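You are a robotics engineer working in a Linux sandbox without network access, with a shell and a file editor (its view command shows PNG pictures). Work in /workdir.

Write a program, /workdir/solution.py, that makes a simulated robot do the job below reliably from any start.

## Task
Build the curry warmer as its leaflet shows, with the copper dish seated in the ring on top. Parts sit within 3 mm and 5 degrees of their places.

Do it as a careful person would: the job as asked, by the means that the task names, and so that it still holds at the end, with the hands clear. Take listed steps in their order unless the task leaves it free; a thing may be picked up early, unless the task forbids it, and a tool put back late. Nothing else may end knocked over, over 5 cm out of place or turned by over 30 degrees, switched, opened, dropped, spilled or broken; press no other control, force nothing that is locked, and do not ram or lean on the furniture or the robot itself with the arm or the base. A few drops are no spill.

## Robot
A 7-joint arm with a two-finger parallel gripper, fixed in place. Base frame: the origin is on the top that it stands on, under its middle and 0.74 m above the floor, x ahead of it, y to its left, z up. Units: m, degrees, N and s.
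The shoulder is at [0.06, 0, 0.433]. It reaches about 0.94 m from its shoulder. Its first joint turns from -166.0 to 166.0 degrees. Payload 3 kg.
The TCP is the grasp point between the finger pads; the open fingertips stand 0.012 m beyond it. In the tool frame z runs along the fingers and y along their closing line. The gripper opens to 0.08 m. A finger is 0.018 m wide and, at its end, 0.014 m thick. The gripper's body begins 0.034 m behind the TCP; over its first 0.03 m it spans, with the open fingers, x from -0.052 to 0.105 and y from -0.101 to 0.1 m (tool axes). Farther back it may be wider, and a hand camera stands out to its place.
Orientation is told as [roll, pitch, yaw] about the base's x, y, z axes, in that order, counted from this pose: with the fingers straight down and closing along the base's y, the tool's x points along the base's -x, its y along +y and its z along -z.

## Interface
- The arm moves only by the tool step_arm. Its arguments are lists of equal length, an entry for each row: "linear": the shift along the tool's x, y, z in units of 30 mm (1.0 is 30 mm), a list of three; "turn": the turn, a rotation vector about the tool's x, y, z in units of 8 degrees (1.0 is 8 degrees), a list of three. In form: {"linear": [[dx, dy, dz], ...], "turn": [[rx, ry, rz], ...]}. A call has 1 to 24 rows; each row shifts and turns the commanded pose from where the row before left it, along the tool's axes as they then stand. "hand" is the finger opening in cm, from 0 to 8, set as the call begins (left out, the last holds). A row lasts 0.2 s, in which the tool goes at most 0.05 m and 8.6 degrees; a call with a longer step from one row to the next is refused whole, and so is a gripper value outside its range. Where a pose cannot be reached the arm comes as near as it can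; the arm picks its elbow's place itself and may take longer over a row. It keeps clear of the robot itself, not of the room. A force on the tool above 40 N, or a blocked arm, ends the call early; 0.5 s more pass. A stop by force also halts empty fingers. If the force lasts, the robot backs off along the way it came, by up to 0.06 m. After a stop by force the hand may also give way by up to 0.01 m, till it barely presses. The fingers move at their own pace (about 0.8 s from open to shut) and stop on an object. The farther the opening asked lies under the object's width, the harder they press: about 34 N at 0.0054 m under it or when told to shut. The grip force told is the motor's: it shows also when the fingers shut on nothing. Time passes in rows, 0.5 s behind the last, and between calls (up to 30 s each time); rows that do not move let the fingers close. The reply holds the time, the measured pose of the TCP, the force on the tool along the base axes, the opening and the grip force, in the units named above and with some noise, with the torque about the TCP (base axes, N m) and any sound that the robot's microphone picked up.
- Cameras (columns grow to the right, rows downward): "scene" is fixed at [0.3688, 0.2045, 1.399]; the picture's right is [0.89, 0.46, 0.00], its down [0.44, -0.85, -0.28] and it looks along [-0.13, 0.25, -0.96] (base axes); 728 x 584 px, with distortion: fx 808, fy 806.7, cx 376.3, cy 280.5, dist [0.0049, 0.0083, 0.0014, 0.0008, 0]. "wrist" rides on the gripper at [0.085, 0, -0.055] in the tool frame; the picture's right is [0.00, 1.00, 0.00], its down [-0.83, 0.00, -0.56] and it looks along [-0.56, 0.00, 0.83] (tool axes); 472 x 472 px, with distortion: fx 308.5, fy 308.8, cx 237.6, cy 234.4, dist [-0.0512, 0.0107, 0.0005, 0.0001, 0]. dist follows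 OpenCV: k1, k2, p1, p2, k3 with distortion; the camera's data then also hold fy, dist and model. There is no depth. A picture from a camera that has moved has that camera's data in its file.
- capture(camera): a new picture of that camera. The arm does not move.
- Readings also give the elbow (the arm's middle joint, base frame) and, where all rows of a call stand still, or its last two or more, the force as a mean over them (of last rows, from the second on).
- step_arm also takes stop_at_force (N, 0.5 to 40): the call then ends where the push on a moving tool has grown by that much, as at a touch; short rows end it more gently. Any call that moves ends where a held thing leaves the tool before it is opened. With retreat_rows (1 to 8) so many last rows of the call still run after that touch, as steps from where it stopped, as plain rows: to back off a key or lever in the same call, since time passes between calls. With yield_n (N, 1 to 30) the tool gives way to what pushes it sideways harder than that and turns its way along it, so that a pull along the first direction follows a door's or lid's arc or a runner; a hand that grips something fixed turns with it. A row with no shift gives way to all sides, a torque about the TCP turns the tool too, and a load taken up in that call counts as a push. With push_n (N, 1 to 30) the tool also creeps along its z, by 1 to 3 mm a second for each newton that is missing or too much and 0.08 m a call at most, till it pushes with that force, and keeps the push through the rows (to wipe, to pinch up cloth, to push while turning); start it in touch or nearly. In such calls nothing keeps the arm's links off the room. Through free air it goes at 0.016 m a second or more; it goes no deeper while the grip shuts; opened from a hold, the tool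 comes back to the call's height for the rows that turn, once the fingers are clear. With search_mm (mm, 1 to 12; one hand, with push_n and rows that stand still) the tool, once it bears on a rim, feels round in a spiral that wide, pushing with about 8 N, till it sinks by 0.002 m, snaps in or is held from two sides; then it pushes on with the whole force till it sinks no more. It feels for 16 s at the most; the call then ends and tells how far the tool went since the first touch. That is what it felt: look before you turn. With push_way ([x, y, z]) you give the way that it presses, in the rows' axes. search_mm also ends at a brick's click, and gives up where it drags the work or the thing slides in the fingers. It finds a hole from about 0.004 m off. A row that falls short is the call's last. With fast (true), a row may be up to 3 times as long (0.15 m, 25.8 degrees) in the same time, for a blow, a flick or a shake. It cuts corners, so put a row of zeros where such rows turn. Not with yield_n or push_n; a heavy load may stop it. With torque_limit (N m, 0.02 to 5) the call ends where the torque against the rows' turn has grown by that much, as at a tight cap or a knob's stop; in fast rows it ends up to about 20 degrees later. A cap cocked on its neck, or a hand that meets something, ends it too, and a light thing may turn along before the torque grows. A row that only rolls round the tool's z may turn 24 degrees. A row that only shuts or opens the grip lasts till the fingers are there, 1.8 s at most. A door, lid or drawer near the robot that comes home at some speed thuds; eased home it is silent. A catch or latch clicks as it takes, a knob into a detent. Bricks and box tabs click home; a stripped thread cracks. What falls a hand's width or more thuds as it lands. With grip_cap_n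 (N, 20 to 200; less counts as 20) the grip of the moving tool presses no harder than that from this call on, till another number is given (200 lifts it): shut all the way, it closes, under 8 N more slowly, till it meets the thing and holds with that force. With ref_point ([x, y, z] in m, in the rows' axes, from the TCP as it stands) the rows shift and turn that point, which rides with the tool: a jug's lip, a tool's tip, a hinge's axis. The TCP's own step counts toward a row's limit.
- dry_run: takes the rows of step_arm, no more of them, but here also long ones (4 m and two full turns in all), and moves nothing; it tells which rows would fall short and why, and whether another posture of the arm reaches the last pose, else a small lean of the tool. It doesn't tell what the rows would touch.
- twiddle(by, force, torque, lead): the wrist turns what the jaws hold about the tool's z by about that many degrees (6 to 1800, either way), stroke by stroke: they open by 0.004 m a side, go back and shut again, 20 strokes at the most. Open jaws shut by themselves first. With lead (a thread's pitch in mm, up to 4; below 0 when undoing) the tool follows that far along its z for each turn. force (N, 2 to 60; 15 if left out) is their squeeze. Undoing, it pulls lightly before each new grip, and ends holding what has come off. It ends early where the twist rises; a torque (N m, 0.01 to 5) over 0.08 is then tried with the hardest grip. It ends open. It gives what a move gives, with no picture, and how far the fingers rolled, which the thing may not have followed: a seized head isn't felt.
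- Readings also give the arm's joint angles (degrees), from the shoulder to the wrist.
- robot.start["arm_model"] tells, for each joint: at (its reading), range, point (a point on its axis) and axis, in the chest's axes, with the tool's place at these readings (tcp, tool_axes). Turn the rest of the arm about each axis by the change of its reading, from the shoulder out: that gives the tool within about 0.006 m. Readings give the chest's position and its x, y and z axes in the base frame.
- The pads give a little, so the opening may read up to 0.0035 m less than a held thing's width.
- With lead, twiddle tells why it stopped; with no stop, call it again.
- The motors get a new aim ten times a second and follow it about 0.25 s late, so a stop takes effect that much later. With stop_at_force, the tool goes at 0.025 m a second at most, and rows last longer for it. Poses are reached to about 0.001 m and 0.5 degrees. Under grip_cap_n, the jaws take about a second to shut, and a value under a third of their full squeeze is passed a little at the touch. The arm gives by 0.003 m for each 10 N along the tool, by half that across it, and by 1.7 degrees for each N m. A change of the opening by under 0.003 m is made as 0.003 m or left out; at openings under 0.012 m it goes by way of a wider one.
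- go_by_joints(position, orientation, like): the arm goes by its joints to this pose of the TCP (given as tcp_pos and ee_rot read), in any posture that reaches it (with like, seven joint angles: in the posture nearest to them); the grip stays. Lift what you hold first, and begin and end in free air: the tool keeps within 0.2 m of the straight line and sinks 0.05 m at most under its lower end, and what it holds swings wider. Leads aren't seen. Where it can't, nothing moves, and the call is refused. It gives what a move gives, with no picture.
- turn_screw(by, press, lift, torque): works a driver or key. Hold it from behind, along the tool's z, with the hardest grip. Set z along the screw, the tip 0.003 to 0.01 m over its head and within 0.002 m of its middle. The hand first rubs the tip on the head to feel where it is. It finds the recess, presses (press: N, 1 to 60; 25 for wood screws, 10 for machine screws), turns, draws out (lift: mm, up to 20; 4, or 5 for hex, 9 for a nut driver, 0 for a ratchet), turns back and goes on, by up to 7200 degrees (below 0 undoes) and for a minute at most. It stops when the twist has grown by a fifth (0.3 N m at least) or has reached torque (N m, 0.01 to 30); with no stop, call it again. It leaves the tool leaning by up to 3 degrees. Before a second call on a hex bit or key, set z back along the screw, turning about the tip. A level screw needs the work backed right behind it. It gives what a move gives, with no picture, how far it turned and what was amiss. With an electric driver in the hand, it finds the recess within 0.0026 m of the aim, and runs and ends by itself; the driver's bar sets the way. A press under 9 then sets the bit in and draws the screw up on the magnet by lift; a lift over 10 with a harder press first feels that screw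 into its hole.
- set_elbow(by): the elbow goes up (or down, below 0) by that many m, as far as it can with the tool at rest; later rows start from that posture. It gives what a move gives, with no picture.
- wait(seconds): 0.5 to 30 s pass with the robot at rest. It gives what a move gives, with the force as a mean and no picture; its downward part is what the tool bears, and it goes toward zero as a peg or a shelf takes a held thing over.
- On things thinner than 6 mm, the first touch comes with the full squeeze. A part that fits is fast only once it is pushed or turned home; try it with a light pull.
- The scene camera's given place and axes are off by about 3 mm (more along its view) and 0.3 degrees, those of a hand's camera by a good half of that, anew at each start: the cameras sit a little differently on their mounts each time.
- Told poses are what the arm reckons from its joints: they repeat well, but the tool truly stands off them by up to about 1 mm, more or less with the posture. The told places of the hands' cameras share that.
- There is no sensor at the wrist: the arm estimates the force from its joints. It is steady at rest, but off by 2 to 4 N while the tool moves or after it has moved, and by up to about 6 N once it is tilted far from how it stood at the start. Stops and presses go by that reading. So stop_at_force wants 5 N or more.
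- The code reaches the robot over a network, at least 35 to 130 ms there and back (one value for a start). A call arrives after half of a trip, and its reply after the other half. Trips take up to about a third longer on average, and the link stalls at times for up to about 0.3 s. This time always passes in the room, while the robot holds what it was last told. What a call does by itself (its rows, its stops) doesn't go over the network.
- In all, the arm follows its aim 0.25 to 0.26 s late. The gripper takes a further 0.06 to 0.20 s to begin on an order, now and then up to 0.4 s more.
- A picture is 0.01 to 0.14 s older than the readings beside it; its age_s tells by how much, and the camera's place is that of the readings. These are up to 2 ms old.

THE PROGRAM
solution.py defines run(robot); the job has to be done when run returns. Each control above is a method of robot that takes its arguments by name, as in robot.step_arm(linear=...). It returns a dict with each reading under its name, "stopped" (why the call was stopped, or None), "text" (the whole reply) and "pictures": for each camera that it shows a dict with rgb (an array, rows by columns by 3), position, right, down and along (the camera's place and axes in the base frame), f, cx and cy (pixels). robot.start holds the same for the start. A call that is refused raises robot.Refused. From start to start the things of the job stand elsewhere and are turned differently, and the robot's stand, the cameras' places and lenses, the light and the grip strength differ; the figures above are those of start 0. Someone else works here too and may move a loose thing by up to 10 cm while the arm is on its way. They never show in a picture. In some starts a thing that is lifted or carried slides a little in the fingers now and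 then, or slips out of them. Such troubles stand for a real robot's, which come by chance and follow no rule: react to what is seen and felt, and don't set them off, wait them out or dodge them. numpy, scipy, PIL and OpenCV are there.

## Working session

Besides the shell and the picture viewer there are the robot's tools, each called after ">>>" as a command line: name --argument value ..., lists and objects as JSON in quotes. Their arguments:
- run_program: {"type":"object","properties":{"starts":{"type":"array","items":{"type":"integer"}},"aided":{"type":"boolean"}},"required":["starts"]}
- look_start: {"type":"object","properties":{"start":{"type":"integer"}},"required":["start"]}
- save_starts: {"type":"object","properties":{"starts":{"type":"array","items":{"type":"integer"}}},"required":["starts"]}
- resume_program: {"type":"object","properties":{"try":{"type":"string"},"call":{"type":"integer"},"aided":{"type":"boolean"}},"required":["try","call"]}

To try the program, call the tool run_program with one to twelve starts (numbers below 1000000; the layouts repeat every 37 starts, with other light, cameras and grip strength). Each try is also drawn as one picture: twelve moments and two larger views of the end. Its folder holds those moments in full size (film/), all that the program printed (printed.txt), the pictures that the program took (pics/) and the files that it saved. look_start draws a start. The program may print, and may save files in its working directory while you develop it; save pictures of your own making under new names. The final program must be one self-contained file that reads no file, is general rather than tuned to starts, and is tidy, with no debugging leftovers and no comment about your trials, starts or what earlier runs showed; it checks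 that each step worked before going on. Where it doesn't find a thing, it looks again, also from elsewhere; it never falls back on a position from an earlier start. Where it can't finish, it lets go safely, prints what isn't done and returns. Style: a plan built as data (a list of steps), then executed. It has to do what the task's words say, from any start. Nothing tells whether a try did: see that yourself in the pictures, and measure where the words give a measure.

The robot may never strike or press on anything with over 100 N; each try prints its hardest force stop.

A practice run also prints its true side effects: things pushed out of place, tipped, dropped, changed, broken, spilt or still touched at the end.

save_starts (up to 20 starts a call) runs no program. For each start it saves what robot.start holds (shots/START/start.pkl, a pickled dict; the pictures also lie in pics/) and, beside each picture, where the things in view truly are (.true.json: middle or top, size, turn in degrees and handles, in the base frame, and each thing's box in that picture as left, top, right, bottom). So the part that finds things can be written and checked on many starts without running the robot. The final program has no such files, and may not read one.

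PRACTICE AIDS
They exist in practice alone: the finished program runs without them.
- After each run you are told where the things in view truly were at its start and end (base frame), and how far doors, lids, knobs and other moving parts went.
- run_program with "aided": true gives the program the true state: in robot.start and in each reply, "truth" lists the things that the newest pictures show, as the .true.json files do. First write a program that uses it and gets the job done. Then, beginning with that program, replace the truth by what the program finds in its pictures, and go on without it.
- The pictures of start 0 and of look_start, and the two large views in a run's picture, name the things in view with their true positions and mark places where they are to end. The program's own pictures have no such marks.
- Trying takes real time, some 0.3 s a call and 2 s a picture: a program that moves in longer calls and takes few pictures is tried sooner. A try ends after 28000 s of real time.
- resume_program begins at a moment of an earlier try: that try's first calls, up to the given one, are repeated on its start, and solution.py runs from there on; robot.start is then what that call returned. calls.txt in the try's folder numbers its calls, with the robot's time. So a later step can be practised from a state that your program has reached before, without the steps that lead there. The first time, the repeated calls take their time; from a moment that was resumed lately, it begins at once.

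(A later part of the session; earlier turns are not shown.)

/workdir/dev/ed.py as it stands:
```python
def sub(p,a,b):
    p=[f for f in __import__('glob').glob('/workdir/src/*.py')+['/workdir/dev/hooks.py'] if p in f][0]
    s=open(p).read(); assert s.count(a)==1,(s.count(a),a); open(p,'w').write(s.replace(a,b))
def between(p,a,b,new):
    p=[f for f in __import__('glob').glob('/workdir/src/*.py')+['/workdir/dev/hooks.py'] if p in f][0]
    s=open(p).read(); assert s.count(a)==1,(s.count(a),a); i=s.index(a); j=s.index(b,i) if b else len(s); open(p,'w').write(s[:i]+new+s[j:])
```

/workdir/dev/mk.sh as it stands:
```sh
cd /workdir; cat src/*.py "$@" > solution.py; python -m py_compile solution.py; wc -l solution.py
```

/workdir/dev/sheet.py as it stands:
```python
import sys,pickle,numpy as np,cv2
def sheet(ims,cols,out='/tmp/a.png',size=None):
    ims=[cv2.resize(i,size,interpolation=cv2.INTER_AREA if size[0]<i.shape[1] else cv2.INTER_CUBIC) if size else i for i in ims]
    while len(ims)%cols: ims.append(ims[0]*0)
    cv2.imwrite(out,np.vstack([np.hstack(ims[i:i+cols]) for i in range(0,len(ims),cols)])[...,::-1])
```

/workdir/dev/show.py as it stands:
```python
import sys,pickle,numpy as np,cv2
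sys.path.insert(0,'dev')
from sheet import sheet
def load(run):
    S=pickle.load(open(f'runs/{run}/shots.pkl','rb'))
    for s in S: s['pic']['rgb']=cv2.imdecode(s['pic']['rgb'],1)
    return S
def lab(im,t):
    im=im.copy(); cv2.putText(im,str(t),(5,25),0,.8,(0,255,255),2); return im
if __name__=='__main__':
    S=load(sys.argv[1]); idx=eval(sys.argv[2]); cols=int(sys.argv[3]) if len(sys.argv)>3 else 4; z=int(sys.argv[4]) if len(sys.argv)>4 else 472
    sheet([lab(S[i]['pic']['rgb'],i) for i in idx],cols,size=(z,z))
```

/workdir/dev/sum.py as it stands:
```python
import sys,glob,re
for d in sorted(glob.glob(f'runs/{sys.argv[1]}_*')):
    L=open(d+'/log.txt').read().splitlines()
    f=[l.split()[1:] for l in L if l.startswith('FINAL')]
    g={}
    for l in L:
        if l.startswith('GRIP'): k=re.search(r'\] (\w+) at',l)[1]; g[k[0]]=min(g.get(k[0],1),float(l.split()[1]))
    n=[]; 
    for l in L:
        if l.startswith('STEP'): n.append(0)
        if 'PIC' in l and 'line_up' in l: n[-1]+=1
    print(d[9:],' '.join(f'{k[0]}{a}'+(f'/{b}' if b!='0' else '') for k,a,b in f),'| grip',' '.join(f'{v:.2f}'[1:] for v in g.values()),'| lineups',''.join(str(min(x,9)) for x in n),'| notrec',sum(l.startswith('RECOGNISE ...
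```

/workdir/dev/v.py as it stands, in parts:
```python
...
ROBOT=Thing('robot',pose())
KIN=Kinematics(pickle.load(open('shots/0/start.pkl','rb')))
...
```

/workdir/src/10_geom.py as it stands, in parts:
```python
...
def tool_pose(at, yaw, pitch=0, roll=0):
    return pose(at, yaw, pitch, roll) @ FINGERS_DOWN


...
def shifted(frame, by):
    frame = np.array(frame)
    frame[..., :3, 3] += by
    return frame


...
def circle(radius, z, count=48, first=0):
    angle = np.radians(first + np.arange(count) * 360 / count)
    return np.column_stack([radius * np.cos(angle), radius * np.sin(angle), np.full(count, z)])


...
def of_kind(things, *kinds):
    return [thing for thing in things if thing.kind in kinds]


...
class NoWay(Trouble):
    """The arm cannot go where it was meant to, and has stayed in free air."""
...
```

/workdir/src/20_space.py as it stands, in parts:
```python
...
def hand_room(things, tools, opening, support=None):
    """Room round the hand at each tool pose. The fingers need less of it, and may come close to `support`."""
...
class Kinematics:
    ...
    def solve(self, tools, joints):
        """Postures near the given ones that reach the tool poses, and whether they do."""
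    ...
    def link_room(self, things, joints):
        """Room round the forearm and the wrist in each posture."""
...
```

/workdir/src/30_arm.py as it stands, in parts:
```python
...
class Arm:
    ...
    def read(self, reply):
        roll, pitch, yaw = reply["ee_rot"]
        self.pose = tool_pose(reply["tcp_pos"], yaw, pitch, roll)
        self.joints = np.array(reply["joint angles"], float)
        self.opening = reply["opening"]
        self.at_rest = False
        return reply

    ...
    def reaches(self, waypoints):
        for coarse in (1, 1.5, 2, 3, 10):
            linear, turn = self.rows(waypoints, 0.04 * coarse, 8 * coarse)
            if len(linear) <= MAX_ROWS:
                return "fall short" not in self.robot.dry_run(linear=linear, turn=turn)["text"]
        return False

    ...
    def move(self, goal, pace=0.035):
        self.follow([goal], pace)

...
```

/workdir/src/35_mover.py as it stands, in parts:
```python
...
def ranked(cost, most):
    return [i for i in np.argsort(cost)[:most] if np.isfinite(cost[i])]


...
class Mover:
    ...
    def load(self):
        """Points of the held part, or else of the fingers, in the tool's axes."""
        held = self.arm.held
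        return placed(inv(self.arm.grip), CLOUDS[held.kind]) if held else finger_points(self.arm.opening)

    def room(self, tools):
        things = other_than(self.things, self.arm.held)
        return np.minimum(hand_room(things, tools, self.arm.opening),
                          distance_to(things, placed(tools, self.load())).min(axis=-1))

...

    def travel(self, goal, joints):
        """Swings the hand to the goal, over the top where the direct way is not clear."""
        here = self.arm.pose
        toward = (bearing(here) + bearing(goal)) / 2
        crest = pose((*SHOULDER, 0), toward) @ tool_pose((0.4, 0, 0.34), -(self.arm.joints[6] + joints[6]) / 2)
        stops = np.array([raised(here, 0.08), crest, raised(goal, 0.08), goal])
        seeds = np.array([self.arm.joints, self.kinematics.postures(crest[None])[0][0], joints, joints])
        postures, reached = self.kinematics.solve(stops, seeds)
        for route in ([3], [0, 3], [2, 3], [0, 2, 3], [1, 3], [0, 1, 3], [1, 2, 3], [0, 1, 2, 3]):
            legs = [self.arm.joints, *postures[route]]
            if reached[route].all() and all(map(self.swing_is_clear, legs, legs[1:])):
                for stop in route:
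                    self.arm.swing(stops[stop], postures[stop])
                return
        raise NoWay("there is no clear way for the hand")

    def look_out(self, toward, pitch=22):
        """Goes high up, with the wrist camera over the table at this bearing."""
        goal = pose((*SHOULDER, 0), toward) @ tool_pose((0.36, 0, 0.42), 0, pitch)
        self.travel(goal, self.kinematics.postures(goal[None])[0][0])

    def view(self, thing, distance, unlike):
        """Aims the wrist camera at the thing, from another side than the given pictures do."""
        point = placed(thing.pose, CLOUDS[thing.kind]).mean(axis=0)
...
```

>>> run_program --starts '[57,52,66,67,68,69,70,71,72,74,75,76]' --aided true

```text
start 57: the program ran to its end; ended at 553 s after 410 calls; force stops 0; side effects: none; picture: runs/015_start57/film.png
truly, at the start (base frame, m): warmer base middle [0.149, 0.62, 0.009], turned 34.0 degrees; brass post middle [0.118, 0.263, 0.047], turned 56.0 degrees; brass post middle [0.143, 0.3, 0.047], turned 56.0 degrees; brass post middle [0.167, 0.336, 0.047], turned 56.0 degrees; brass post middle [0.192, 0.373, 0.047], turned 56.0 degrees; red tealight middle [-0.093, 0.422, 0.008], turned -125.0 degrees; red tealight middle [0.066, 0.342, 0.008], turned 176.0 degrees; top ring middle [-0.013, 0.506, 0.018], turned 45.0 degrees; copper curry dish middle [0.379, 0.75, 0.032], turned 6.0 degrees; nylon washer middle [-0.269, 0.304, 0.016], turned 45.0 degrees; red crank middle [-0.203, 0.285, 0.025], turned 45.0 degrees; mill parts rest middle [-0.205, 0.283, 0.007], turned 45.0 degrees; ring rest middle [-0.013, 0.506, 0.007], turned 45.0 degrees; bridge bar middle [-0.166, 0.244, 0.018], turned 45.0 degrees; curry warmer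 leaflet middle [-0.033, 0.773, 0.133], turned 45.0 degrees; spice mill leaflet middle [-0.536, 0.282, 0.133], turned 45.0 degrees
truly, at the end (base frame, m): warmer base middle [0.149, 0.62, 0.009], turned 34.0 degrees; brass post middle [0.212, 0.608, 0.047], turned 64.0 degrees; brass post middle [0.137, 0.558, 0.047], turned 92.0 degrees; brass post middle [0.162, 0.683, 0.047], turned 13.0 degrees; red tealight middle [0.172, 0.635, 0.021], turned 98.0 degrees; top ring middle [0.149, 0.62, 0.08], turned 34.0 degrees; copper curry dish middle [0.148, 0.62, 0.11], turned 34.0 degrees; post holder middle [0.155, 0.318, 0.009], turned 56.0 degrees
The curry warmer is built.

start 52: the program ran to its end; ended at 564 s after 423 calls; force stops 0; side effects: none; picture: runs/015_start52/film.png
truly, at the start (base frame, m): warmer base middle [0.462, -0.278, 0.009], turned 48.0 degrees; brass post middle [0.292, -0.089, 0.047], turned -41.0 degrees; brass post middle [0.326, -0.118, 0.047], turned -41.0 degrees; brass post middle [0.359, -0.147, 0.047], turned -41.0 degrees; brass post middle [0.392, -0.175, 0.047], turned -41.0 degrees; red tealight middle [0.56, -0.051, 0.008], turned -131.0 degrees; red tealight middle [0.682, -0.098, 0.008], turned 151.0 degrees; top ring middle [0.383, 0.028, 0.018], turned -29.0 degrees; copper curry dish middle [0.691, -0.363, 0.032], turned 11.0 degrees; post holder middle [0.342, -0.132, 0.009], turned -41.0 degrees; ring rest middle [0.383, 0.028, 0.007], turned -29.0 degrees; curry warmer leaflet middle [0.779, 0.095, 0.133], turned -45.0 degrees
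truly, at the end (base frame, m): warmer base middle [0.462, -0.278, 0.009], turned 48.0 degrees; brass post middle [0.398, -0.281, 0.047], turned -50.0 degrees; brass post middle [0.466, -0.342, 0.047], turned -83.0 degrees; top ring middle [0.462, -0.278, 0.08], turned -42.0 degrees; copper curry dish middle [0.463, -0.278, 0.11], turned 48.0 degrees; post holder middle [0.343, -0.13, 0.009], turned -41.0 degrees
copper dish: the part is no longer where it was seen
The curry warmer is built.

start 66: the program ran to its end; ended at 581 s after 410 calls; force stops 0; side effects: none; picture: runs/015_start66/film.png
truly, at the start (base frame, m): warmer base middle [0.466, -0.209, 0.009], turned 127.0 degrees; brass post middle [0.283, 0.006, 0.047], turned -43.0 degrees; brass post middle [0.315, -0.024, 0.047], turned -43.0 degrees; brass post middle [0.347, -0.054, 0.047], turned -43.0 degrees; brass post middle [0.379, -0.084, 0.047], turned -43.0 degrees; red tealight middle [0.403, 0.05, 0.008], turned -23.0 degrees; red tealight middle [0.321, 0.119, 0.008], turned 169.0 degrees; top ring middle [0.568, 0.011, 0.018], turned -57.0 degrees; copper curry dish middle [0.766, -0.225, 0.032], turned -45.0 degrees; post holder middle [0.331, -0.039, 0.009], turned -43.0 degrees
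truly, at the end (base frame, m): warmer base middle [0.466, -0.209, 0.009], turned 127.0 degrees; brass post middle [0.402, -0.201, 0.047], turned -51.0 degrees; brass post middle [0.457, -0.273, 0.047], turned -44.0 degrees; brass post middle [0.529, -0.217, 0.047], turned -26.0 degrees; red tealight middle [0.482, -0.231, 0.021], turned 136.0 degrees; top ring middle [0.466, -0.209, 0.08], turned -52.0 degrees; copper curry dish middle [0.467, -0.209, 0.11], turned -52.0 degrees; post holder middle [0.331, -0.037, 0.009], turned -44.0 degrees
The curry warmer is built.

start 67: the program ran to its end; ended at 660 s after 484 calls; force stops 0; side effects: none; picture: runs/015_start67/film.png
truly, at the start (base frame, m): warmer base middle [0.583, -0.123, 0.009], turned -48.0 degrees; brass post middle [0.249, -0.028, 0.047], turned -27.0 degrees; brass post middle [0.288, -0.048, 0.047], turned -27.0 degrees; brass post middle [0.327, -0.068, 0.047], turned -27.0 degrees; brass post middle [0.366, -0.088, 0.047], turned -27.0 degrees; red tealight middle [0.414, -0.224, 0.008], turned 7.0 degrees; red tealight middle [0.392, 0.026, 0.008], turned 58.0 degrees; top ring middle [0.487, 0.125, 0.018], turned -39.0 degrees; copper curry dish middle [0.773, -0.276, 0.032], turned -148.0 degrees; ring rest middle [0.487, 0.125, 0.007], turned -39.0 degrees; red crank middle [0.285, 0.273, 0.025], turned -45.0 degrees; bridge bar middle [0.244, 0.237, 0.018], turned -45.0 degrees; mill parts rest middle [0.283, 0.276, 0.007], turned -45.0 degrees; nylon washer middle [0.304, 0.34, 0.016], turned -45.0 degrees; mill drawer middle [0.176, 0.121, 0.018], turned -45.0 degrees; post holder middle [0.308, -0.058, 0.009], turned -27.0 degrees
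truly, at the end (base frame, m): warmer base middle [0.583, -0.123, 0.009], turned -48.0 degrees; brass post middle [0.519, -0.12, 0.047], turned -25.0 degrees; brass post middle [0.579, -0.187, 0.047], turned -22.0 degrees; top ring middle [0.583, -0.123, 0.08], turned -47.0 degrees; copper curry dish middle [0.584, -0.123, 0.11], turned 132.0 degrees; post holder middle [0.307, -0.06, 0.009], turned -26.0 degrees
tealight 1: the part has left the fingers
tealight 2: the part is no longer where it was seen
The curry warmer is built.

start 68: the program ran to its end; ended at 548 s after 407 calls; force stops 0; side effects: none; picture: runs/015_start68/film.png
truly, at the start (base frame, m): warmer base middle [0.196, 0.611, 0.009], turned -40.0 degrees; brass post middle [0.1, 0.324, 0.047], turned 17.0 degrees; brass post middle [0.143, 0.337, 0.047], turned 17.0 degrees; brass post middle [0.185, 0.35, 0.047], turned 17.0 degrees; brass post middle [0.227, 0.363, 0.047], turned 17.0 degrees; red tealight middle [-0.044, 0.393, 0.008], turned 69.0 degrees; red tealight middle [0.293, 0.527, 0.008], turned 60.0 degrees; top ring middle [-0.006, 0.555, 0.018], turned 44.0 degrees; copper curry dish middle [0.356, 0.757, 0.032], turned 135.0 degrees; bridge bar middle [-0.201, 0.279, 0.018], turned 45.0 degrees; ring rest middle [-0.006, 0.555, 0.007], turned 44.0 degrees; red crank middle [-0.238, 0.321, 0.025], turned 45.0 degrees; mill drawer middle [-0.086, 0.211, 0.018], turned 45.0 degrees; mill parts rest middle [-0.24, 0.318, 0.007], turned 45.0 degrees; post holder middle [0.164, 0.344, 0.009], turned 17.0 degrees
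truly, at the end (base frame, m): warmer base middle [0.196, 0.611, 0.009], turned -40.0 degrees; brass post middle [0.132, 0.605, 0.047], turned 12.0 degrees; brass post middle [0.201, 0.547, 0.047], turned -23.0 degrees; top ring middle [0.196, 0.61, 0.08], turned 50.0 degrees; copper curry dish middle [0.197, 0.61, 0.11], turned 140.0 degrees; post holder middle [0.163, 0.344, 0.009], turned 17.0 degrees
The curry warmer is built.

start 69: the program ran to its end; ended at 568 s after 444 calls; force stops 0; side effects: none; picture: runs/015_start69/film.png
truly, at the start (base frame, m): warmer base middle [0.095, -0.528, 0.009], turned -96.0 degrees; brass post middle [0.118, -0.248, 0.047], turned -109.0 degrees; brass post middle [0.103, -0.29, 0.047], turned -109.0 degrees; brass post middle [0.089, -0.332, 0.047], turned -109.0 degrees; brass post middle [0.075, -0.373, 0.047], turned -109.0 degrees; red tealight middle [0.359, -0.487, 0.008], turned 96.0 degrees; red tealight middle [0.414, -0.57, 0.008], turned 62.0 degrees; top ring middle [0.267, -0.301, 0.018], turned -74.0 degrees; copper curry dish middle [0.214, -0.74, 0.032], turned -4.0 degrees; ring rest middle [0.267, -0.301, 0.007], turned -74.0 degrees; post holder middle [0.096, -0.311, 0.009], turned -109.0 degrees; mill drawer middle [0.16, -0.089, 0.018], turned -90.0 degrees; bridge bar middle [0.29, -0.055, 0.018], turned -90.0 degrees; red crank middle [0.345, -0.059, 0.025], turned -90.0 degrees; mill parts rest middle [0.345, -0.055, 0.007], turned -90.0 degrees; curry warmer leaflet middle [0.576, -0.493, 0.133], turned -90.0 degrees
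truly, at the end (base frame, m): warmer base middle [0.095, -0.528, 0.009], turned -96.0 degrees; brass post middle [0.054, -0.478, 0.047], turned -120.0 degrees; top ring middle [0.094, -0.527, 0.08], turned -96.0 degrees; copper curry dish middle [0.095, -0.528, 0.11], turned -96.0 degrees; post holder middle [0.094, -0.31, 0.009], turned -110.0 degrees
tealight 2: the part is no longer where it was seen
The curry warmer is built.

start 70: the program ran to its end; ended at 536 s after 405 calls; force stops 0; side effects: none; picture: runs/015_start70/film.png
truly, at the start (base frame, m): warmer base middle [0.37, 0.555, 0.009], turned -72.0 degrees; brass post middle [0.002, 0.415, 0.047], turned 41.0 degrees; brass post middle [0.036, 0.444, 0.047], turned 41.0 degrees; brass post middle [0.069, 0.473, 0.047], turned 41.0 degrees; brass post middle [0.102, 0.502, 0.047], turned 41.0 degrees; red tealight middle [0.119, 0.351, 0.008], turned 25.0 degrees; red tealight middle [0.231, 0.443, 0.008], turned 131.0 degrees; top ring middle [-0.056, 0.531, 0.018], turned 43.0 degrees; copper curry dish middle [0.236, 0.781, 0.032], turned -54.0 degrees; red crank middle [-0.238, 0.321, 0.025], turned 45.0 degrees; bridge bar middle [-0.202, 0.279, 0.018], turned 45.0 degrees; ring rest middle [-0.056, 0.531, 0.007], turned 43.0 degrees; mill parts rest middle [-0.24, 0.318, 0.007], turned 45.0 degrees; nylon washer middle [-0.304, 0.339, 0.016], turned 45.0 degrees; post holder middle [0.052, 0.458, 0.009], turned 41.0 degrees; mill drawer middle [-0.086, 0.211, 0.018], turned 45.0 degrees
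truly, at the end (base frame, m): warmer base middle [0.37, 0.555, 0.009], turned -72.0 degrees; brass post middle [0.341, 0.498, 0.047], turned -18.0 degrees; top ring middle [0.369, 0.555, 0.08], turned 18.0 degrees; copper curry dish middle [0.371, 0.555, 0.11], turned -72.0 degrees
The curry warmer is built.

start 71: the program ran to its end; ended at 562 s after 417 calls; force stops 0; side effects: none; picture: runs/015_start71/film.png
truly, at the start (base frame, m): warmer base middle [0.27, -0.503, 0.009], turned 89.0 degrees; brass post middle [0.109, -0.219, 0.047], turned -66.0 degrees; brass post middle [0.126, -0.259, 0.047], turned -66.0 degrees; brass post middle [0.144, -0.299, 0.047], turned -66.0 degrees; brass post middle [0.162, -0.34, 0.047], turned -66.0 degrees; red tealight middle [0.133, -0.485, 0.008], turned -105.0 degrees; red tealight middle [0.474, -0.476, 0.008], turned -21.0 degrees; top ring middle [0.4, -0.239, 0.018], turned -71.0 degrees; copper curry dish middle [0.233, -0.731, 0.032], turned 146.0 degrees; post holder middle [0.135, -0.279, 0.009], turned -66.0 degrees
truly, at the end (base frame, m): warmer base middle [0.27, -0.503, 0.009], turned 89.0 degrees; brass post middle [0.225, -0.458, 0.047], turned -38.0 degrees; top ring middle [0.269, -0.503, 0.08], turned -90.0 degrees; copper curry dish middle [0.27, -0.503, 0.11], turned 89.0 degrees; post holder middle [0.137, -0.279, 0.009], turned -66.0 degrees
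The curry warmer is built.

start 72: the program ran to its end; ended at 120 s after 524 calls; force stops 0; side effects: none; picture: runs/015_start72/film.png
truly, at the start (base frame, m): warmer base middle [0.226, 0.466, 0.009], turned -24.0 degrees; brass post middle [0.028, 0.294, 0.047], turned 10.0 degrees; brass post middle [0.072, 0.301, 0.047], turned 10.0 degrees; brass post middle [0.115, 0.309, 0.047], turned 10.0 degrees; brass post middle [0.159, 0.316, 0.047], turned 10.0 degrees; red tealight middle [0.067, 0.642, 0.008], turned -42.0 degrees; red tealight middle [0.049, 0.565, 0.008], turned 69.0 degrees; top ring middle [-0.031, 0.416, 0.018], turned 41.0 degrees; copper curry dish middle [0.326, 0.725, 0.032], turned 175.0 degrees; ring rest middle [-0.031, 0.416, 0.007], turned 41.0 degrees; bridge bar middle [-0.201, 0.209, 0.018], turned 45.0 degrees; red crank middle [-0.238, 0.25, 0.025], turned 45.0 degrees; post holder middle [0.093, 0.305, 0.009], turned 10.0 degrees; mill parts rest middle [-0.24, 0.248, 0.007], turned 45.0 degrees
truly, at the end (base frame, m): warmer base middle [0.226, 0.466, 0.009], turned -24.0 degrees; brass post middle [0.028, 0.294, 0.047], turned 10.0 degrees; brass post middle [0.072, 0.301, 0.047], turned 10.0 degrees; brass post middle [0.115, 0.309, 0.047], turned 10.0 degrees; brass post middle [0.159, 0.316, 0.047], turned 10.0 degrees; red tealight middle [0.067, 0.642, 0.008], turned -42.0 degrees; red tealight middle [0.049, 0.565, 0.008], turned 69.0 degrees; top ring middle [-0.031, 0.416, 0.018], turned 41.0 degrees; copper curry dish middle [0.326, 0.725, 0.032], turned 175.0 degrees
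survey: the base is not to be seen
survey: the base is not to be seen
survey: the base is not to be seen
survey: the base is not to be seen
survey: the base is not to be seen
survey: the base is not to be seen
survey: the base is not to be seen
survey: the base is not to be seen
Not done: tealight 1, tealight 2, post 1, post 2, post 3, post 4, top ring, copper dish (survey failed 8 times).

start 74: the program ran to its end; ended at 602 s after 434 calls; force stops 0; side effects: none; picture: runs/015_start74/film.png
truly, at the start (base frame, m): warmer base middle [0.149, 0.618, 0.009], turned -140.0 degrees; brass post middle [0.19, 0.273, 0.047], turned 17.0 degrees; brass post middle [0.232, 0.286, 0.047], turned 17.0 degrees; brass post middle [0.274, 0.299, 0.047], turned 17.0 degrees; brass post middle [0.316, 0.312, 0.047], turned 17.0 degrees; red tealight middle [0.091, 0.319, 0.008], turned 134.0 degrees; red tealight middle [0.233, 0.519, 0.008], turned -69.0 degrees; top ring middle [-0.012, 0.518, 0.018], turned 44.0 degrees; copper curry dish middle [0.436, 0.597, 0.032], turned -46.0 degrees; ring rest middle [-0.012, 0.518, 0.007], turned 44.0 degrees; post holder middle [0.253, 0.292, 0.009], turned 17.0 degrees; mill drawer middle [-0.051, 0.176, 0.018], turned 45.0 degrees; curry warmer leaflet middle [-0.064, 0.739, 0.133], turned 44.0 degrees
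truly, at the end (base frame, m): warmer base middle [0.149, 0.618, 0.009], turned -140.0 degrees; brass post middle [0.144, 0.555, 0.047], turned 10.0 degrees; top ring middle [0.15, 0.618, 0.08], turned 40.0 degrees; copper curry dish middle [0.149, 0.619, 0.11], turned -139.0 degrees; post holder middle [0.254, 0.29, 0.009], turned 16.0 degrees
copper dish: the part is no longer where it was seen
The curry warmer is built.

start 75: the program ran to its end; ended at 546 s after 408 calls; force stops 0; side effects: none; picture: runs/015_start75/film.png
truly, at the start (base frame, m): warmer base middle [0.304, 0.431, 0.009], turned -133.0 degrees; brass post middle [-0.022, 0.266, 0.047], turned 13.0 degrees; brass post middle [0.021, 0.276, 0.047], turned 13.0 degrees; brass post middle [0.064, 0.286, 0.047], turned 13.0 degrees; brass post middle [0.107, 0.296, 0.047], turned 13.0 degrees; red tealight middle [0.07, 0.561, 0.008], turned 145.0 degrees; red tealight middle [0.182, 0.526, 0.008], turned -76.0 degrees; top ring middle [-0.084, 0.423, 0.018], turned 11.0 degrees; copper curry dish middle [0.235, 0.722, 0.032], turned 152.0 degrees; post holder middle [0.043, 0.281, 0.009], turned 13.0 degrees
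truly, at the end (base frame, m): warmer base middle [0.304, 0.431, 0.009], turned -133.0 degrees; brass post middle [0.306, 0.367, 0.047], turned 4.0 degrees; top ring middle [0.304, 0.431, 0.08], turned -43.0 degrees; copper curry dish middle [0.304, 0.431, 0.11], turned 48.0 degrees
The curry warmer is built.

start 76: the program ran to its end; ended at 625 s after 468 calls; force stops 0; side effects: none; picture: runs/015_start76/film.png
truly, at the start (base frame, m): warmer base middle [0.174, -0.45, 0.009], turned 82.0 degrees; brass post middle [0.026, -0.206, 0.047], turned -89.0 degrees; brass post middle [0.027, -0.25, 0.047], turned -89.0 degrees; brass post middle [0.028, -0.294, 0.047], turned -89.0 degrees; brass post middle [0.028, -0.338, 0.047], turned -89.0 degrees; red tealight middle [0.093, -0.206, 0.008], turned -102.0 degrees; red tealight middle [0.31, -0.457, 0.008], turned -164.0 degrees; top ring middle [0.358, -0.268, 0.018], turned -88.0 degrees; copper curry dish middle [0.182, -0.675, 0.032], turned 158.0 degrees; ring rest middle [0.358, -0.268, 0.007], turned -88.0 degrees; curry warmer leaflet middle [0.565, -0.449, 0.133], turned -91.0 degrees; post holder middle [0.027, -0.272, 0.009], turned -89.0 degrees; red crank middle [0.345, 0.041, 0.025], turned -90.0 degrees; mill parts rest middle [0.345, 0.045, 0.007], turned -90.0 degrees; bridge bar middle [0.29, 0.045, 0.018], turned -90.0 degrees
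truly, at the end (base frame, m): warmer base middle [0.174, -0.45, 0.009], turned 82.0 degrees; brass post middle [0.136, -0.399, 0.047], turned -54.0 degrees; top ring middle [0.175, -0.449, 0.08], turned -98.0 degrees; copper curry dish middle [0.175, -0.449, 0.11], turned -98.0 degrees; post holder middle [0.026, -0.272, 0.009], turned -89.0 degrees
copper dish: the part does not sit in its place
The curry warmer is built.
```

```bash
cd /workdir && python dev/sum.py 015; head -24 runs/015_start72/log.txt | cut -c1-260; awk '/STEP copper/{f++} f>=1' runs/015_start76/log.txt | grep  'GRIP\|SEATED\|RECOG\|TROUBLE\|SETIN\|STEP' | cut -c1-150; python dev/show.py 015_start72 "[0,1,2,3,4,5]" 3 450
```

```text
start52 t1.1 t0.9 p1.4 p0.7 p0.4 p1.6 r0.0 d1.0 | grip .87 .74 .75 .71 | lineups 222222202 | notrec 0 notconf 1 short 0 ref 0
start57 t0.4 t0.6 p0.8 p0.8 p0.9 p0.3 r0.0 d1.0 | grip .89 .74 .75 .77 | lineups 22222222 | notrec 0 notconf 0 short 0 ref 2
start66 t0.9 t0.5 p1.0 p0.6 p1.1 p1.0 r1.0/1 d1.0/1 | grip .89 .75 .74 .76 | lineups 22222222 | notrec 0 notconf 0 short 0 ref 0
start67 t1.4 t0.9 p0.7 p0.7 p0.4 p0.4 r0.0/1 d1.0 | grip .85 .70 .75 .76 | lineups 0202222223 | notrec 1 notconf 1 short 0 ref 0
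start68 t0.9 t0.5 p1.6 p0.9 p0.6 p0.5 r1.4 d1.4 | grip .89 .70 .77 .77 | lineups 22222223 | notrec 0 notconf 0 short 0 ref 1
start69 t0.8 t0.2 p0.4 p0.4 p0.8 p0.8 r1.4 d0.0 | grip .87 .68 .73 .81 | lineups 202222422 | notrec 0 notconf 1 short 0 ref 0
start70 t0.9 t0.7 p1.1 p0.1 p0.1 p0.1 r1.0 d1.0 | grip .87 .72 .74 .77 | lineups 22222222 | notrec 0 notconf 0 short 0 ref 1
start71 t1.5 t0.5 p1.1 p0.5 p1.2 p1.2 r1.0/1 d0.0 | grip .87 .70 .74 .72 | lineups 22222223 | notrec 0 notconf 0 short 0 ref 0
start72  | grip  | lineups  | notrec 0 notconf 0 short 0 ref 394
start74 t0.7 t0.5 p0.5 p0.5 p1.0 p0.9 r1.0 d1.0/1 | grip .88 .79 .78 .82 | lineups 222222203 | notrec 0 notconf 1 short 0 ref 1
start75 t0.5 t0.9 p1.6 p0.2 p0.2 p0.8 r0.0 d0.0/1 | grip .88 .76 .76 .81 | lineups 22222222 | notrec 0 notconf 0 short 0 ref 1
start76 t0.8 t1.1 p1.2 p0.5 p0.5 p0.5 r0.0/1 d1.4 | grip .88 .72 .73 .75 | lineups 222222221 | notrec 0 notconf 0 short 0 ref 0
  #0 PIC 0 scene __init__
  #0 PIC 1 wrist __init__
  #2 PIC 2 scene __init__/__init__
  #3 step_arm 1 {'hand': 8.0} [-0.0836, 0.3252, 0.3082] [0.0, 0.0, 0.0] F [0.0, 0.1, 0.1] 0.0801 0.0 [50, -51, 68, 158, 55, 62, 74] 2.0  
  #5 go_by_joints REFUSED it found no way there; nothing moved
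  #6 PIC 3 wrist survey/survey/overview
  #7 PIC 4 scene survey/survey/overview
  #8 go_by_joints REFUSED it found no way there; nothing moved
  #9 PIC 5 wrist survey/survey/overview
  #10 PIC 6 scene survey/survey/overview
  #11 go_by_joints REFUSED it found no way there; nothing moved
  #12 PIC 7 wrist survey/survey/overview
  #13 PIC 8 scene survey/survey/overview
  #14 PIC 9 wrist survey/survey/overview
  #15 PIC 10 scene survey/survey/overview
   likely leaflet [([0.025, 0.7, 0.0], 0, 0.9), ([-0.215, 0.595, 0.0], 0, 0.57), ([0.055, 0.775, 0.0], 0, 0.57)]
   likely base [([0.23, 0.47, 0.0], 0, 0.75), ([0.32, 0.73, 0.0], 0, 0.65), ([0.24, -0.06, 0.0], 0, 0.42)]
  #16 go_by_joints REFUSED it found no way there; nothing moved
  #17 go_by_joints REFUSED it found no way there; nothing moved
  #18 go_by_joints REFUSED it found no way there; nothing moved
  #19 go_by_joints REFUSED it found no way there; nothing moved
  #20 go_by_joints REFUSED it found no way there; nothing moved
  #21 go_by_joints REFUSED it found no way there; nothing moved
  #22 go_by_joints REFUSED it found no way there; nothing moved
STEP copper dish
RECOGNISE True dish at [ 0.1813 -0.6738 -0.0007] yaw -21.7 tilt 0.0 ERR [-0.7  1.2 -0.2] trueyaw 158.0 tilt 0
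GRIP 0.75 [-39.7 -61.2  40.1] dish at [ 0.1759 -0.4461  0.1119] yaw 80.3 tilt 1.7 ERR [-1.6  0.7  0.4] trueyaw -100.0 tilt 1
GRIP 0.78 [-40.1 -62.   41.1] dish at [ 0.1725 -0.4466  0.0954] yaw 82.5 tilt 0.5 ERR [-2.2  0.3  0.9] trueyaw -98.0 tilt 0
SETIN [-0.3  0.   1.2]
RECOGNISE True dish at [ 0.1742 -0.4466  0.077 ] yaw 79.4 tilt 0.0 ERR [-0.8  1.4 -0.5] trueyaw -101.0 tilt 0
SEATED False [ 1.4 -0.3 -0.8]
TROUBLE the part does not sit in its place
STEP copper dish
RECOGNISE True dish at [ 0.1743 -0.4468  0.0771] yaw 79.4 tilt 0.0 ERR [-0.7  1.2 -0.4] trueyaw -101.0 tilt 0
SEATED False [ 1.3 -0.3 -0.7]
GRIP 0.77 [  0.5 -73.4  41.8] dish at [ 0.1727 -0.4488  0.0956] yaw 82.9 tilt 0.5 ERR [-1.6  1.2  0.1] trueyaw -97.0 tilt 1
SETIN [ 0.7 -0.8 -0.4]
RECOGNISE True dish at [ 0.1744 -0.4475  0.0769] yaw 82.4 tilt 0.0 ERR [-0.6  1.5 -0.6] trueyaw -98.0 tilt 0
SEATED True [ 0.7 -0.5 -1. ]
```

View /tmp/a.png

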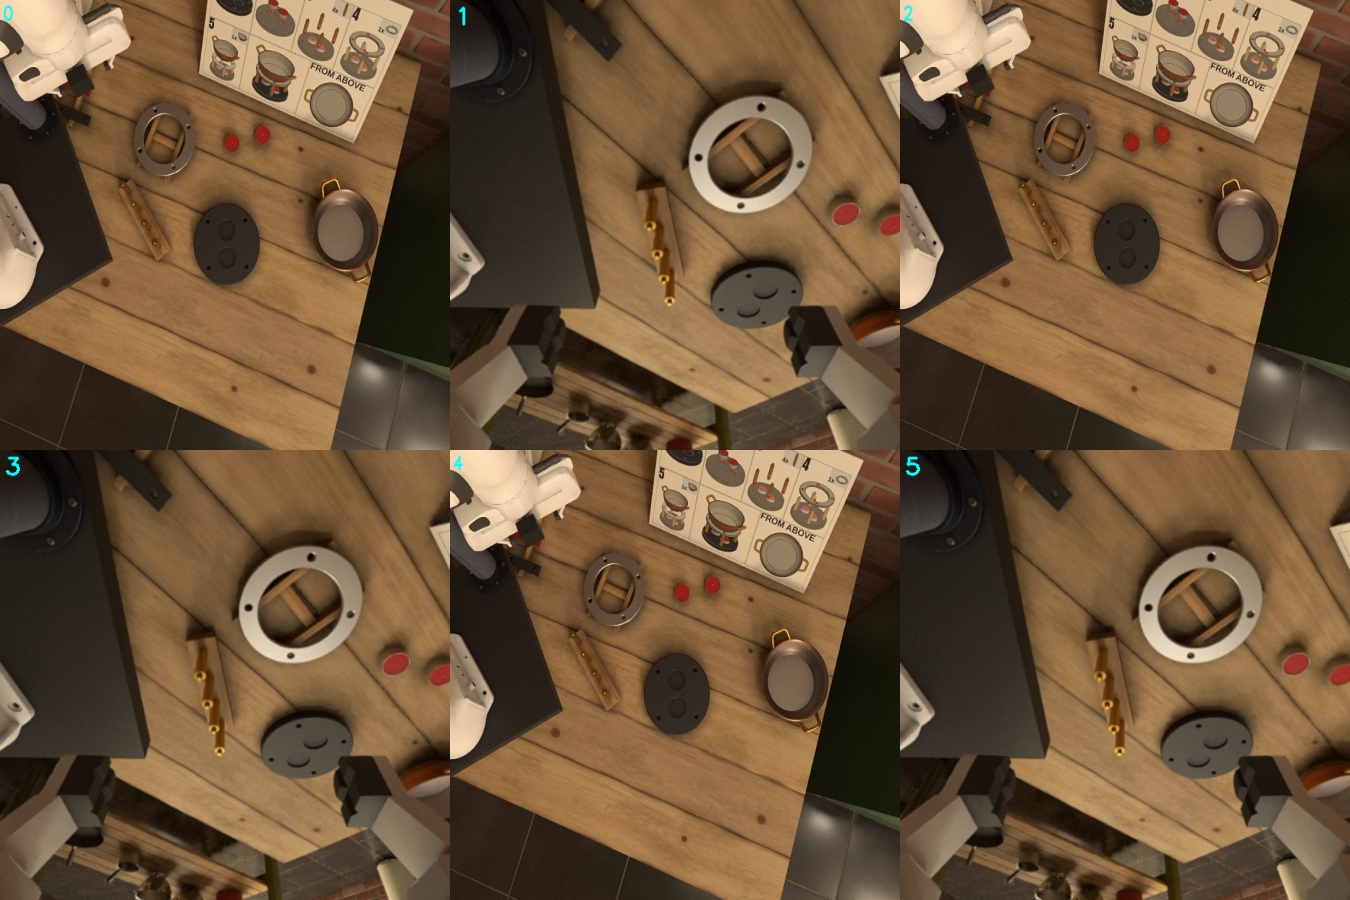

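```bash
cd /workdir && python - <<'E'
exec(open('dev/v.py').read())
import glob,re,os
for d in sorted(glob.glob('shots/*'),key=lambda d:int(d[6:])):
    st=pickle.load(open(d+'/start.pkl','rb')); j=np.array([st['joint angles']],float); r,p,y=st['ee_rot']; T=tool_pose(st['tcp_pos'],y,p,r)
    lr=KIN.link_room([ROBOT],j)[0]; hr=hand_room([ROBOT],T[None],.08)[0]
    if min(lr,hr)<.11: print(d,st['tcp_pos'],st['ee_rot'],j[0].round(),round(lr,3),round(hr,3))
print(len(glob.glob('shots/*')))
for f in sorted(glob.glob('runs/01[345]*/log.txt')):
    if 'start72' in f: continue
    L=[l for l in open(f) if 'PIC' not in l and l.startswith('  #') and 'dry' not in l]
    for i,l in enumerate(L):
        if 'REFUSED' in l:
            g=lambda l:' '.join(re.findall(r'\[.*?\]',l)[k] for k in (0,3)) if 'REF' not in l else 'REF'
            print(f[5:16],l.split('REFUSED')[1][:14],g(L[i-1]),'->',g(L[i+1]))
E
```

```text
shots/0 [0.4473, 0.1459, 0.3174] [0.0, -0.1, 0.1] [ 18. -13.   2. 152.   1.  41.  20.] 0.096 0.203
shots/1 [0.0315, 0.3823, 0.3241] [-0.1, 0.0, -0.1] [ 66. -21.  29. 156.  15.  44.  83.] 0.059 0.139
shots/4 [-0.0124, 0.4335, 0.2667] [0.0, 0.0, 0.0] [ 82.  -2.  18. 149.   1.  33.  99.] 0.076 0.142
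shots/5 [0.001, 0.438, 0.2858] [0.0, -0.1, 0.0] [ 63.  -5.  35. 148.   4.  36.  94.] 0.077 0.154
shots/6 [-0.196, 0.5003, 0.2893] [0.0, -0.2, 0.2] [131.  14. -14. 124.   5.  43. 114.] 0.026 0.169
shots/10 [0.457, -0.1624, 0.3142] [0.1, 0.0, -0.1] [ 27. -15. -50. 149. -17.  42. -10.] 0.109 0.219
shots/11 [-0.1191, 0.412, 0.3406] [-0.1, 0.0, 0.1] [ 99. -10.  15. 144.   3.  46. 111.] 0.008 0.081
shots/12 [0.264, 0.3335, 0.2922] [0.0, 0.0, -0.1] [ 57. -13.   2. 157.   1.  36.  58.] 0.074 0.189
shots/19 [0.4494, 0.1198, 0.268] [-0.1, 0.1, 0.1] [ 14.  -7.   3. 154.   1.  32.  17.] 0.083 0.195
shots/25 [0.2064, 0.346, 0.3162] [0.0, 0.1, -0.1] [ 66. -19.   1. 158.   1.  41.  67.] 0.069 0.168
shots/27 [0.4818, 0.0558, 0.3047] [0.0, 0.0, 0.0] [  5.  -9.   2. 150.   1.  39.   7.] 0.103 0.211
shots/33 [0.0229, 0.4223, 0.3118] [0.0, 0.0, 0.0] [ 54. -14.  42. 150.  14.  41.  85.] 0.064 0.157
shots/35 [0.1377, 0.3745, 0.3406] [0.1, 0.2, -0.2] [ 77. -21.   1. 156.   1.  46.  78.] 0.082 0.173
shots/36 [0.2506, 0.387, 0.2934] [0.0, 0.0, 0.0] [ 60.  -7.   4. 150.   1.  37.  63.] 0.105 0.225
37
013_start12  it found no w [-0.0453, 0.3438, 0.4196] [104, -18, 3, 137, 1, 83, -1] -> [0.1638, 0.5011, 0.1203] [78, 30, 0, 133, 0, 18, 58]
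013_start6/  it found no w [-0.0334, 0.348, 0.4199] [108, -18, -3, 137, -1, 83, 1] -> [0.174, 0.5005, 0.1204] [77, 30, 0, 132, 0, 18, 57]
013_start8/  it found no w [0.067, 0.3597, 0.4198] [88, -18, 1, 137, 0, 83, 0] -> [0.1508, 0.5427, 0.1207] [79, 33, 1, 125, -2, 22, -58]
013_start9/  it found no w [-0.0496, 0.343, 0.4199] [104, -18, 3, 137, 1, 83, -1] -> [0.1411, 0.5624, 0.1196] [82, 35, 0, 121, 0, 24, -58]
014_start50  it found no w [-0.0309, 0.3486, 0.4198] [107, -18, -2, 137, -1, 83, 1] -> [0.3131, 0.4602, 0.1198] [61, 31, 0, 130, 0, 20, 61]
014_start57  it found no w [0.041, 0.3591, 0.42] [91, -18, 2, 137, 0, 83, 0] -> REF
014_start57  it found no w REF -> [0.1452, 0.5929, 0.1203] [82, 38, 0, 114, 0, 28, 2]
014_start61  it found no w [0.0818, 0.3594, 0.4196] [86, -18, 0, 137, 0, 83, 0] -> [0.2022, 0.4295, 0.12] [72, 24, 0, 144, 0, 12, 71]
014_start62  it found no w [0.0444, 0.3599, 0.42] [90, -18, 2, 137, 1, 83, -1] -> REF
014_start62  it found no w REF -> [0.2528, 0.4502, 0.1196] [67, 28, 0, 137, 0, 16, 67]
015_start57  it found no w [0.0407, 0.3599, 0.4198] [91, -18, 2, 137, 0, 83, 0] -> REF
015_start57  it found no w REF -> [0.1456, 0.593, 0.1197] [82, 38, 0, 114, 0, 28, 2]
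015_start68  it found no w [-0.0169, 0.3512, 0.4198] [104, -18, -1, 137, 0, 83, 0] -> [0.1786, 0.5824, 0.1197] [78, 38, 0, 115, -1, 27, 39]
015_start70  it found no w [-0.0328, 0.3481, 0.4196] [107, -18, -2, 137, 0, 83, 1] -> [0.3663, 0.5363, 0.1194] [60, 41, 0, 110, 0, 30, 0]
015_start74  it found no w [0.0087, 0.356, 0.4195] [97, -18, 2, 137, 0, 83, 0] -> [0.1644, 0.5864, 0.1196] [81, 38, -1, 115, 2, 27, -41]
015_start75  it found no w [-0.0194, 0.351, 0.4198] [104, -18, -1, 137, 0, 83, 0] -> [0.2726, 0.4296, 0.1199] [64, 27, 0, 139, 0, 14, 64]
```

```bash
cd /workdir && python - <<'E'
exec(open('dev/ed.py').read())
sub('35_','''    def travel(self, goal, joints):
        """Swings the hand to the goal, over the top where the direct way is not clear."""
''','''    def travel(self, goal, joints):
        """Brings the hand to the goal in the given posture."""
        for _ in range(3):
            with suppress(NoWay):
                return self.swing(goal, joints)
            if not self.step_from_stand():
                break
        raise NoWay("there is no clear way for the hand")

    def step_from_stand(self):
        """Close to its stand the arm cannot swing; it then goes straight away from that. Returns whether it has."""
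        steps = shifted(np.tile(self.arm.pose, (16, 1, 1)), circle(0.07, 0.01, 16))
        joints, reached = self.kinematics.solve(steps, np.tile(self.arm.joints, (16, 1)))
        now, *room = self.kinematics.link_room(of_kind(self.things, "robot"), np.vstack([self.arm.joints, joints]))
        for i in ranked(np.where(reached & (self.room(steps) > 0.02), np.negative(room), np.inf), 5):
            if now < min(0.07, room[i] - 0.01) and self.arm.reaches([steps[i]]):
                self.arm.move(steps[i], 0.02)
                return True
        return False

    def swing(self, goal, joints):
        """Swings the hand to the goal, over the top where the direct way is not clear."""
''')
sub('35_','''                return
        raise NoWay("there is no clear way for the hand")

    def look_out''','''                return
        raise NoWay("no swing is clear")

    def look_out''')
E
python - <<'E'
import pickle
print([n for n in range(37) if pickle.load(open(f'/workdir/shots/{n}/start.pkl','rb'))['tcp_pos'][1]>.3])
E
```

```text
[1, 4, 5, 6, 7, 8, 9, 11, 12, 13, 20, 21, 25, 33, 35, 36]
```

>>> save_starts --starts '[371,374,375,376,377,378,379,381,382,383,390,391,394,395,401,403,405,406,408,411]'

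```text
shots/371: start.pkl, pics/000_scene.true.json, pics/000_wrist.true.json
shots/374: start.pkl, pics/000_scene.true.json, pics/000_wrist.true.json
shots/375: start.pkl, pics/000_scene.true.json, pics/000_wrist.true.json
shots/376: start.pkl, pics/000_scene.true.json, pics/000_wrist.true.json
shots/377: start.pkl, pics/000_scene.true.json, pics/000_wrist.true.json
shots/378: start.pkl, pics/000_scene.true.json, pics/000_wrist.true.json
shots/379: start.pkl, pics/000_scene.true.json, pics/000_wrist.true.json
shots/381: start.pkl, pics/000_scene.true.json, pics/000_wrist.true.json
shots/382: start.pkl, pics/000_scene.true.json, pics/000_wrist.true.json
shots/383: start.pkl, pics/000_scene.true.json, pics/000_wrist.true.json
shots/390: start.pkl, pics/000_scene.true.json, pics/000_wrist.true.json
shots/391: start.pkl, pics/000_scene.true.json, pics/000_wrist.true.json
shots/394: start.pkl, pics/000_scene.true.json, pics/000_wrist.true.json
shots/395: start.pkl, pics/000_scene.true.json, pics/000_wrist.true.json
shots/401: start.pkl, pics/000_scene.true.json, pics/000_wrist.true.json
shots/403: start.pkl, pics/000_scene.true.json, pics/000_wrist.true.json
shots/405: start.pkl, pics/000_scene.true.json, pics/000_wrist.true.json
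shots/406: start.pkl, pics/000_scene.true.json, pics/000_wrist.true.json
shots/408: start.pkl, pics/000_scene.true.json, pics/000_wrist.true.json
shots/411: start.pkl, pics/000_scene.true.json, pics/000_wrist.true.json
```

>>> save_starts --starts '[412,413,414,415,416,418,419,420,427,428,431,432,438,440,442,443,445,448,449,479]'

```text
shots/412: start.pkl, pics/000_scene.true.json, pics/000_wrist.true.json
shots/413: start.pkl, pics/000_scene.true.json, pics/000_wrist.true.json
shots/414: start.pkl, pics/000_scene.true.json, pics/000_wrist.true.json
shots/415: start.pkl, pics/000_scene.true.json, pics/000_wrist.true.json
shots/416: start.pkl, pics/000_scene.true.json, pics/000_wrist.true.json
shots/418: start.pkl, pics/000_scene.true.json, pics/000_wrist.true.json
shots/419: start.pkl, pics/000_scene.true.json, pics/000_wrist.true.json
shots/420: start.pkl, pics/000_scene.true.json, pics/000_wrist.true.json
shots/427: start.pkl, pics/000_scene.true.json, pics/000_wrist.true.json
shots/428: start.pkl, pics/000_scene.true.json, pics/000_wrist.true.json
shots/431: start.pkl, pics/000_scene.true.json, pics/000_wrist.true.json
shots/432: start.pkl, pics/000_scene.true.json, pics/000_wrist.true.json
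shots/438: start.pkl, pics/000_scene.true.json, pics/000_wrist.true.json
shots/440: start.pkl, pics/000_scene.true.json, pics/000_wrist.true.json
shots/442: start.pkl, pics/000_scene.true.json, pics/000_wrist.true.json
shots/443: start.pkl, pics/000_scene.true.json, pics/000_wrist.true.json
shots/445: start.pkl, pics/000_scene.true.json, pics/000_wrist.true.json
shots/448: start.pkl, pics/000_scene.true.json, pics/000_wrist.true.json
shots/449: start.pkl, pics/000_scene.true.json, pics/000_wrist.true.json
shots/479: start.pkl, pics/000_scene.true.json, pics/000_wrist.true.json
```

```bash
cd /workdir && python - <<'E'
exec(open('dev/v.py').read())
import glob
for d in sorted(glob.glob('shots/*'),key=lambda d:int(d[6:])):
    st=pickle.load(open(d+'/start.pkl','rb')); j=np.array([st['joint angles']],float); r,p,y=st['ee_rot']; T=tool_pose(st['tcp_pos'],y,p,r)
    lr=KIN.link_room([ROBOT],j)[0]; hr=hand_room([ROBOT],T[None],.08)[0]
    if min(lr,hr)<.05: print(d,st['tcp_pos'],j[0].round(),round(lr,3),round(hr,3))
print(KIN.link_room([ROBOT],np.array([[50., -51, 68, 158, 55, 62, 74]])))
E
sh dev/mk.sh dev/hooks.py
```

```text
shots/6 [-0.196, 0.5003, 0.2893] [131.  14. -14. 124.   5.  43. 114.] 0.026 0.169
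shots/11 [-0.1191, 0.412, 0.3406] [ 99. -10.  15. 144.   3.  46. 111.] 0.008 0.081
shots/379 [-0.1513, 0.461, 0.2618] [130.   9. -15. 136.   4.  36. 112.] 0.025 0.13
shots/383 [-0.0906, 0.3236, 0.2508] [ 44. -47.  82. 158.  64.  54.  71.] -0.06 0.007
shots/395 [-0.0072, 0.3973, 0.3411] [ 59. -23.  42. 152.  20.  48.  84.] 0.027 0.118
shots/401 [-0.0867, 0.4553, 0.3368] [ 60.  -6.  48. 139.   6.  46. 103.] 0.033 0.129
shots/414 [0.0051, 0.381, 0.3328] [ 62. -24.  38. 155.  20.  47.  83.] 0.033 0.117
shots/440 [-0.1105, 0.508, 0.262] [129.  13. -20. 130.   7.  38. 104.] 0.038 0.177
shots/448 [-0.082, 0.326, 0.2499] [ 42. -49.  82. 158.  66.  55.  68.] -0.062 0.015
[-0.04]
1604 solution.py
```

```bash
cd /workdir && cat > dev/only_survey.py <<'E'
def make_plan(base): return []
E
sh dev/mk.sh dev/hooks.py dev/only_survey.py
```

```text
1605 solution.py
```

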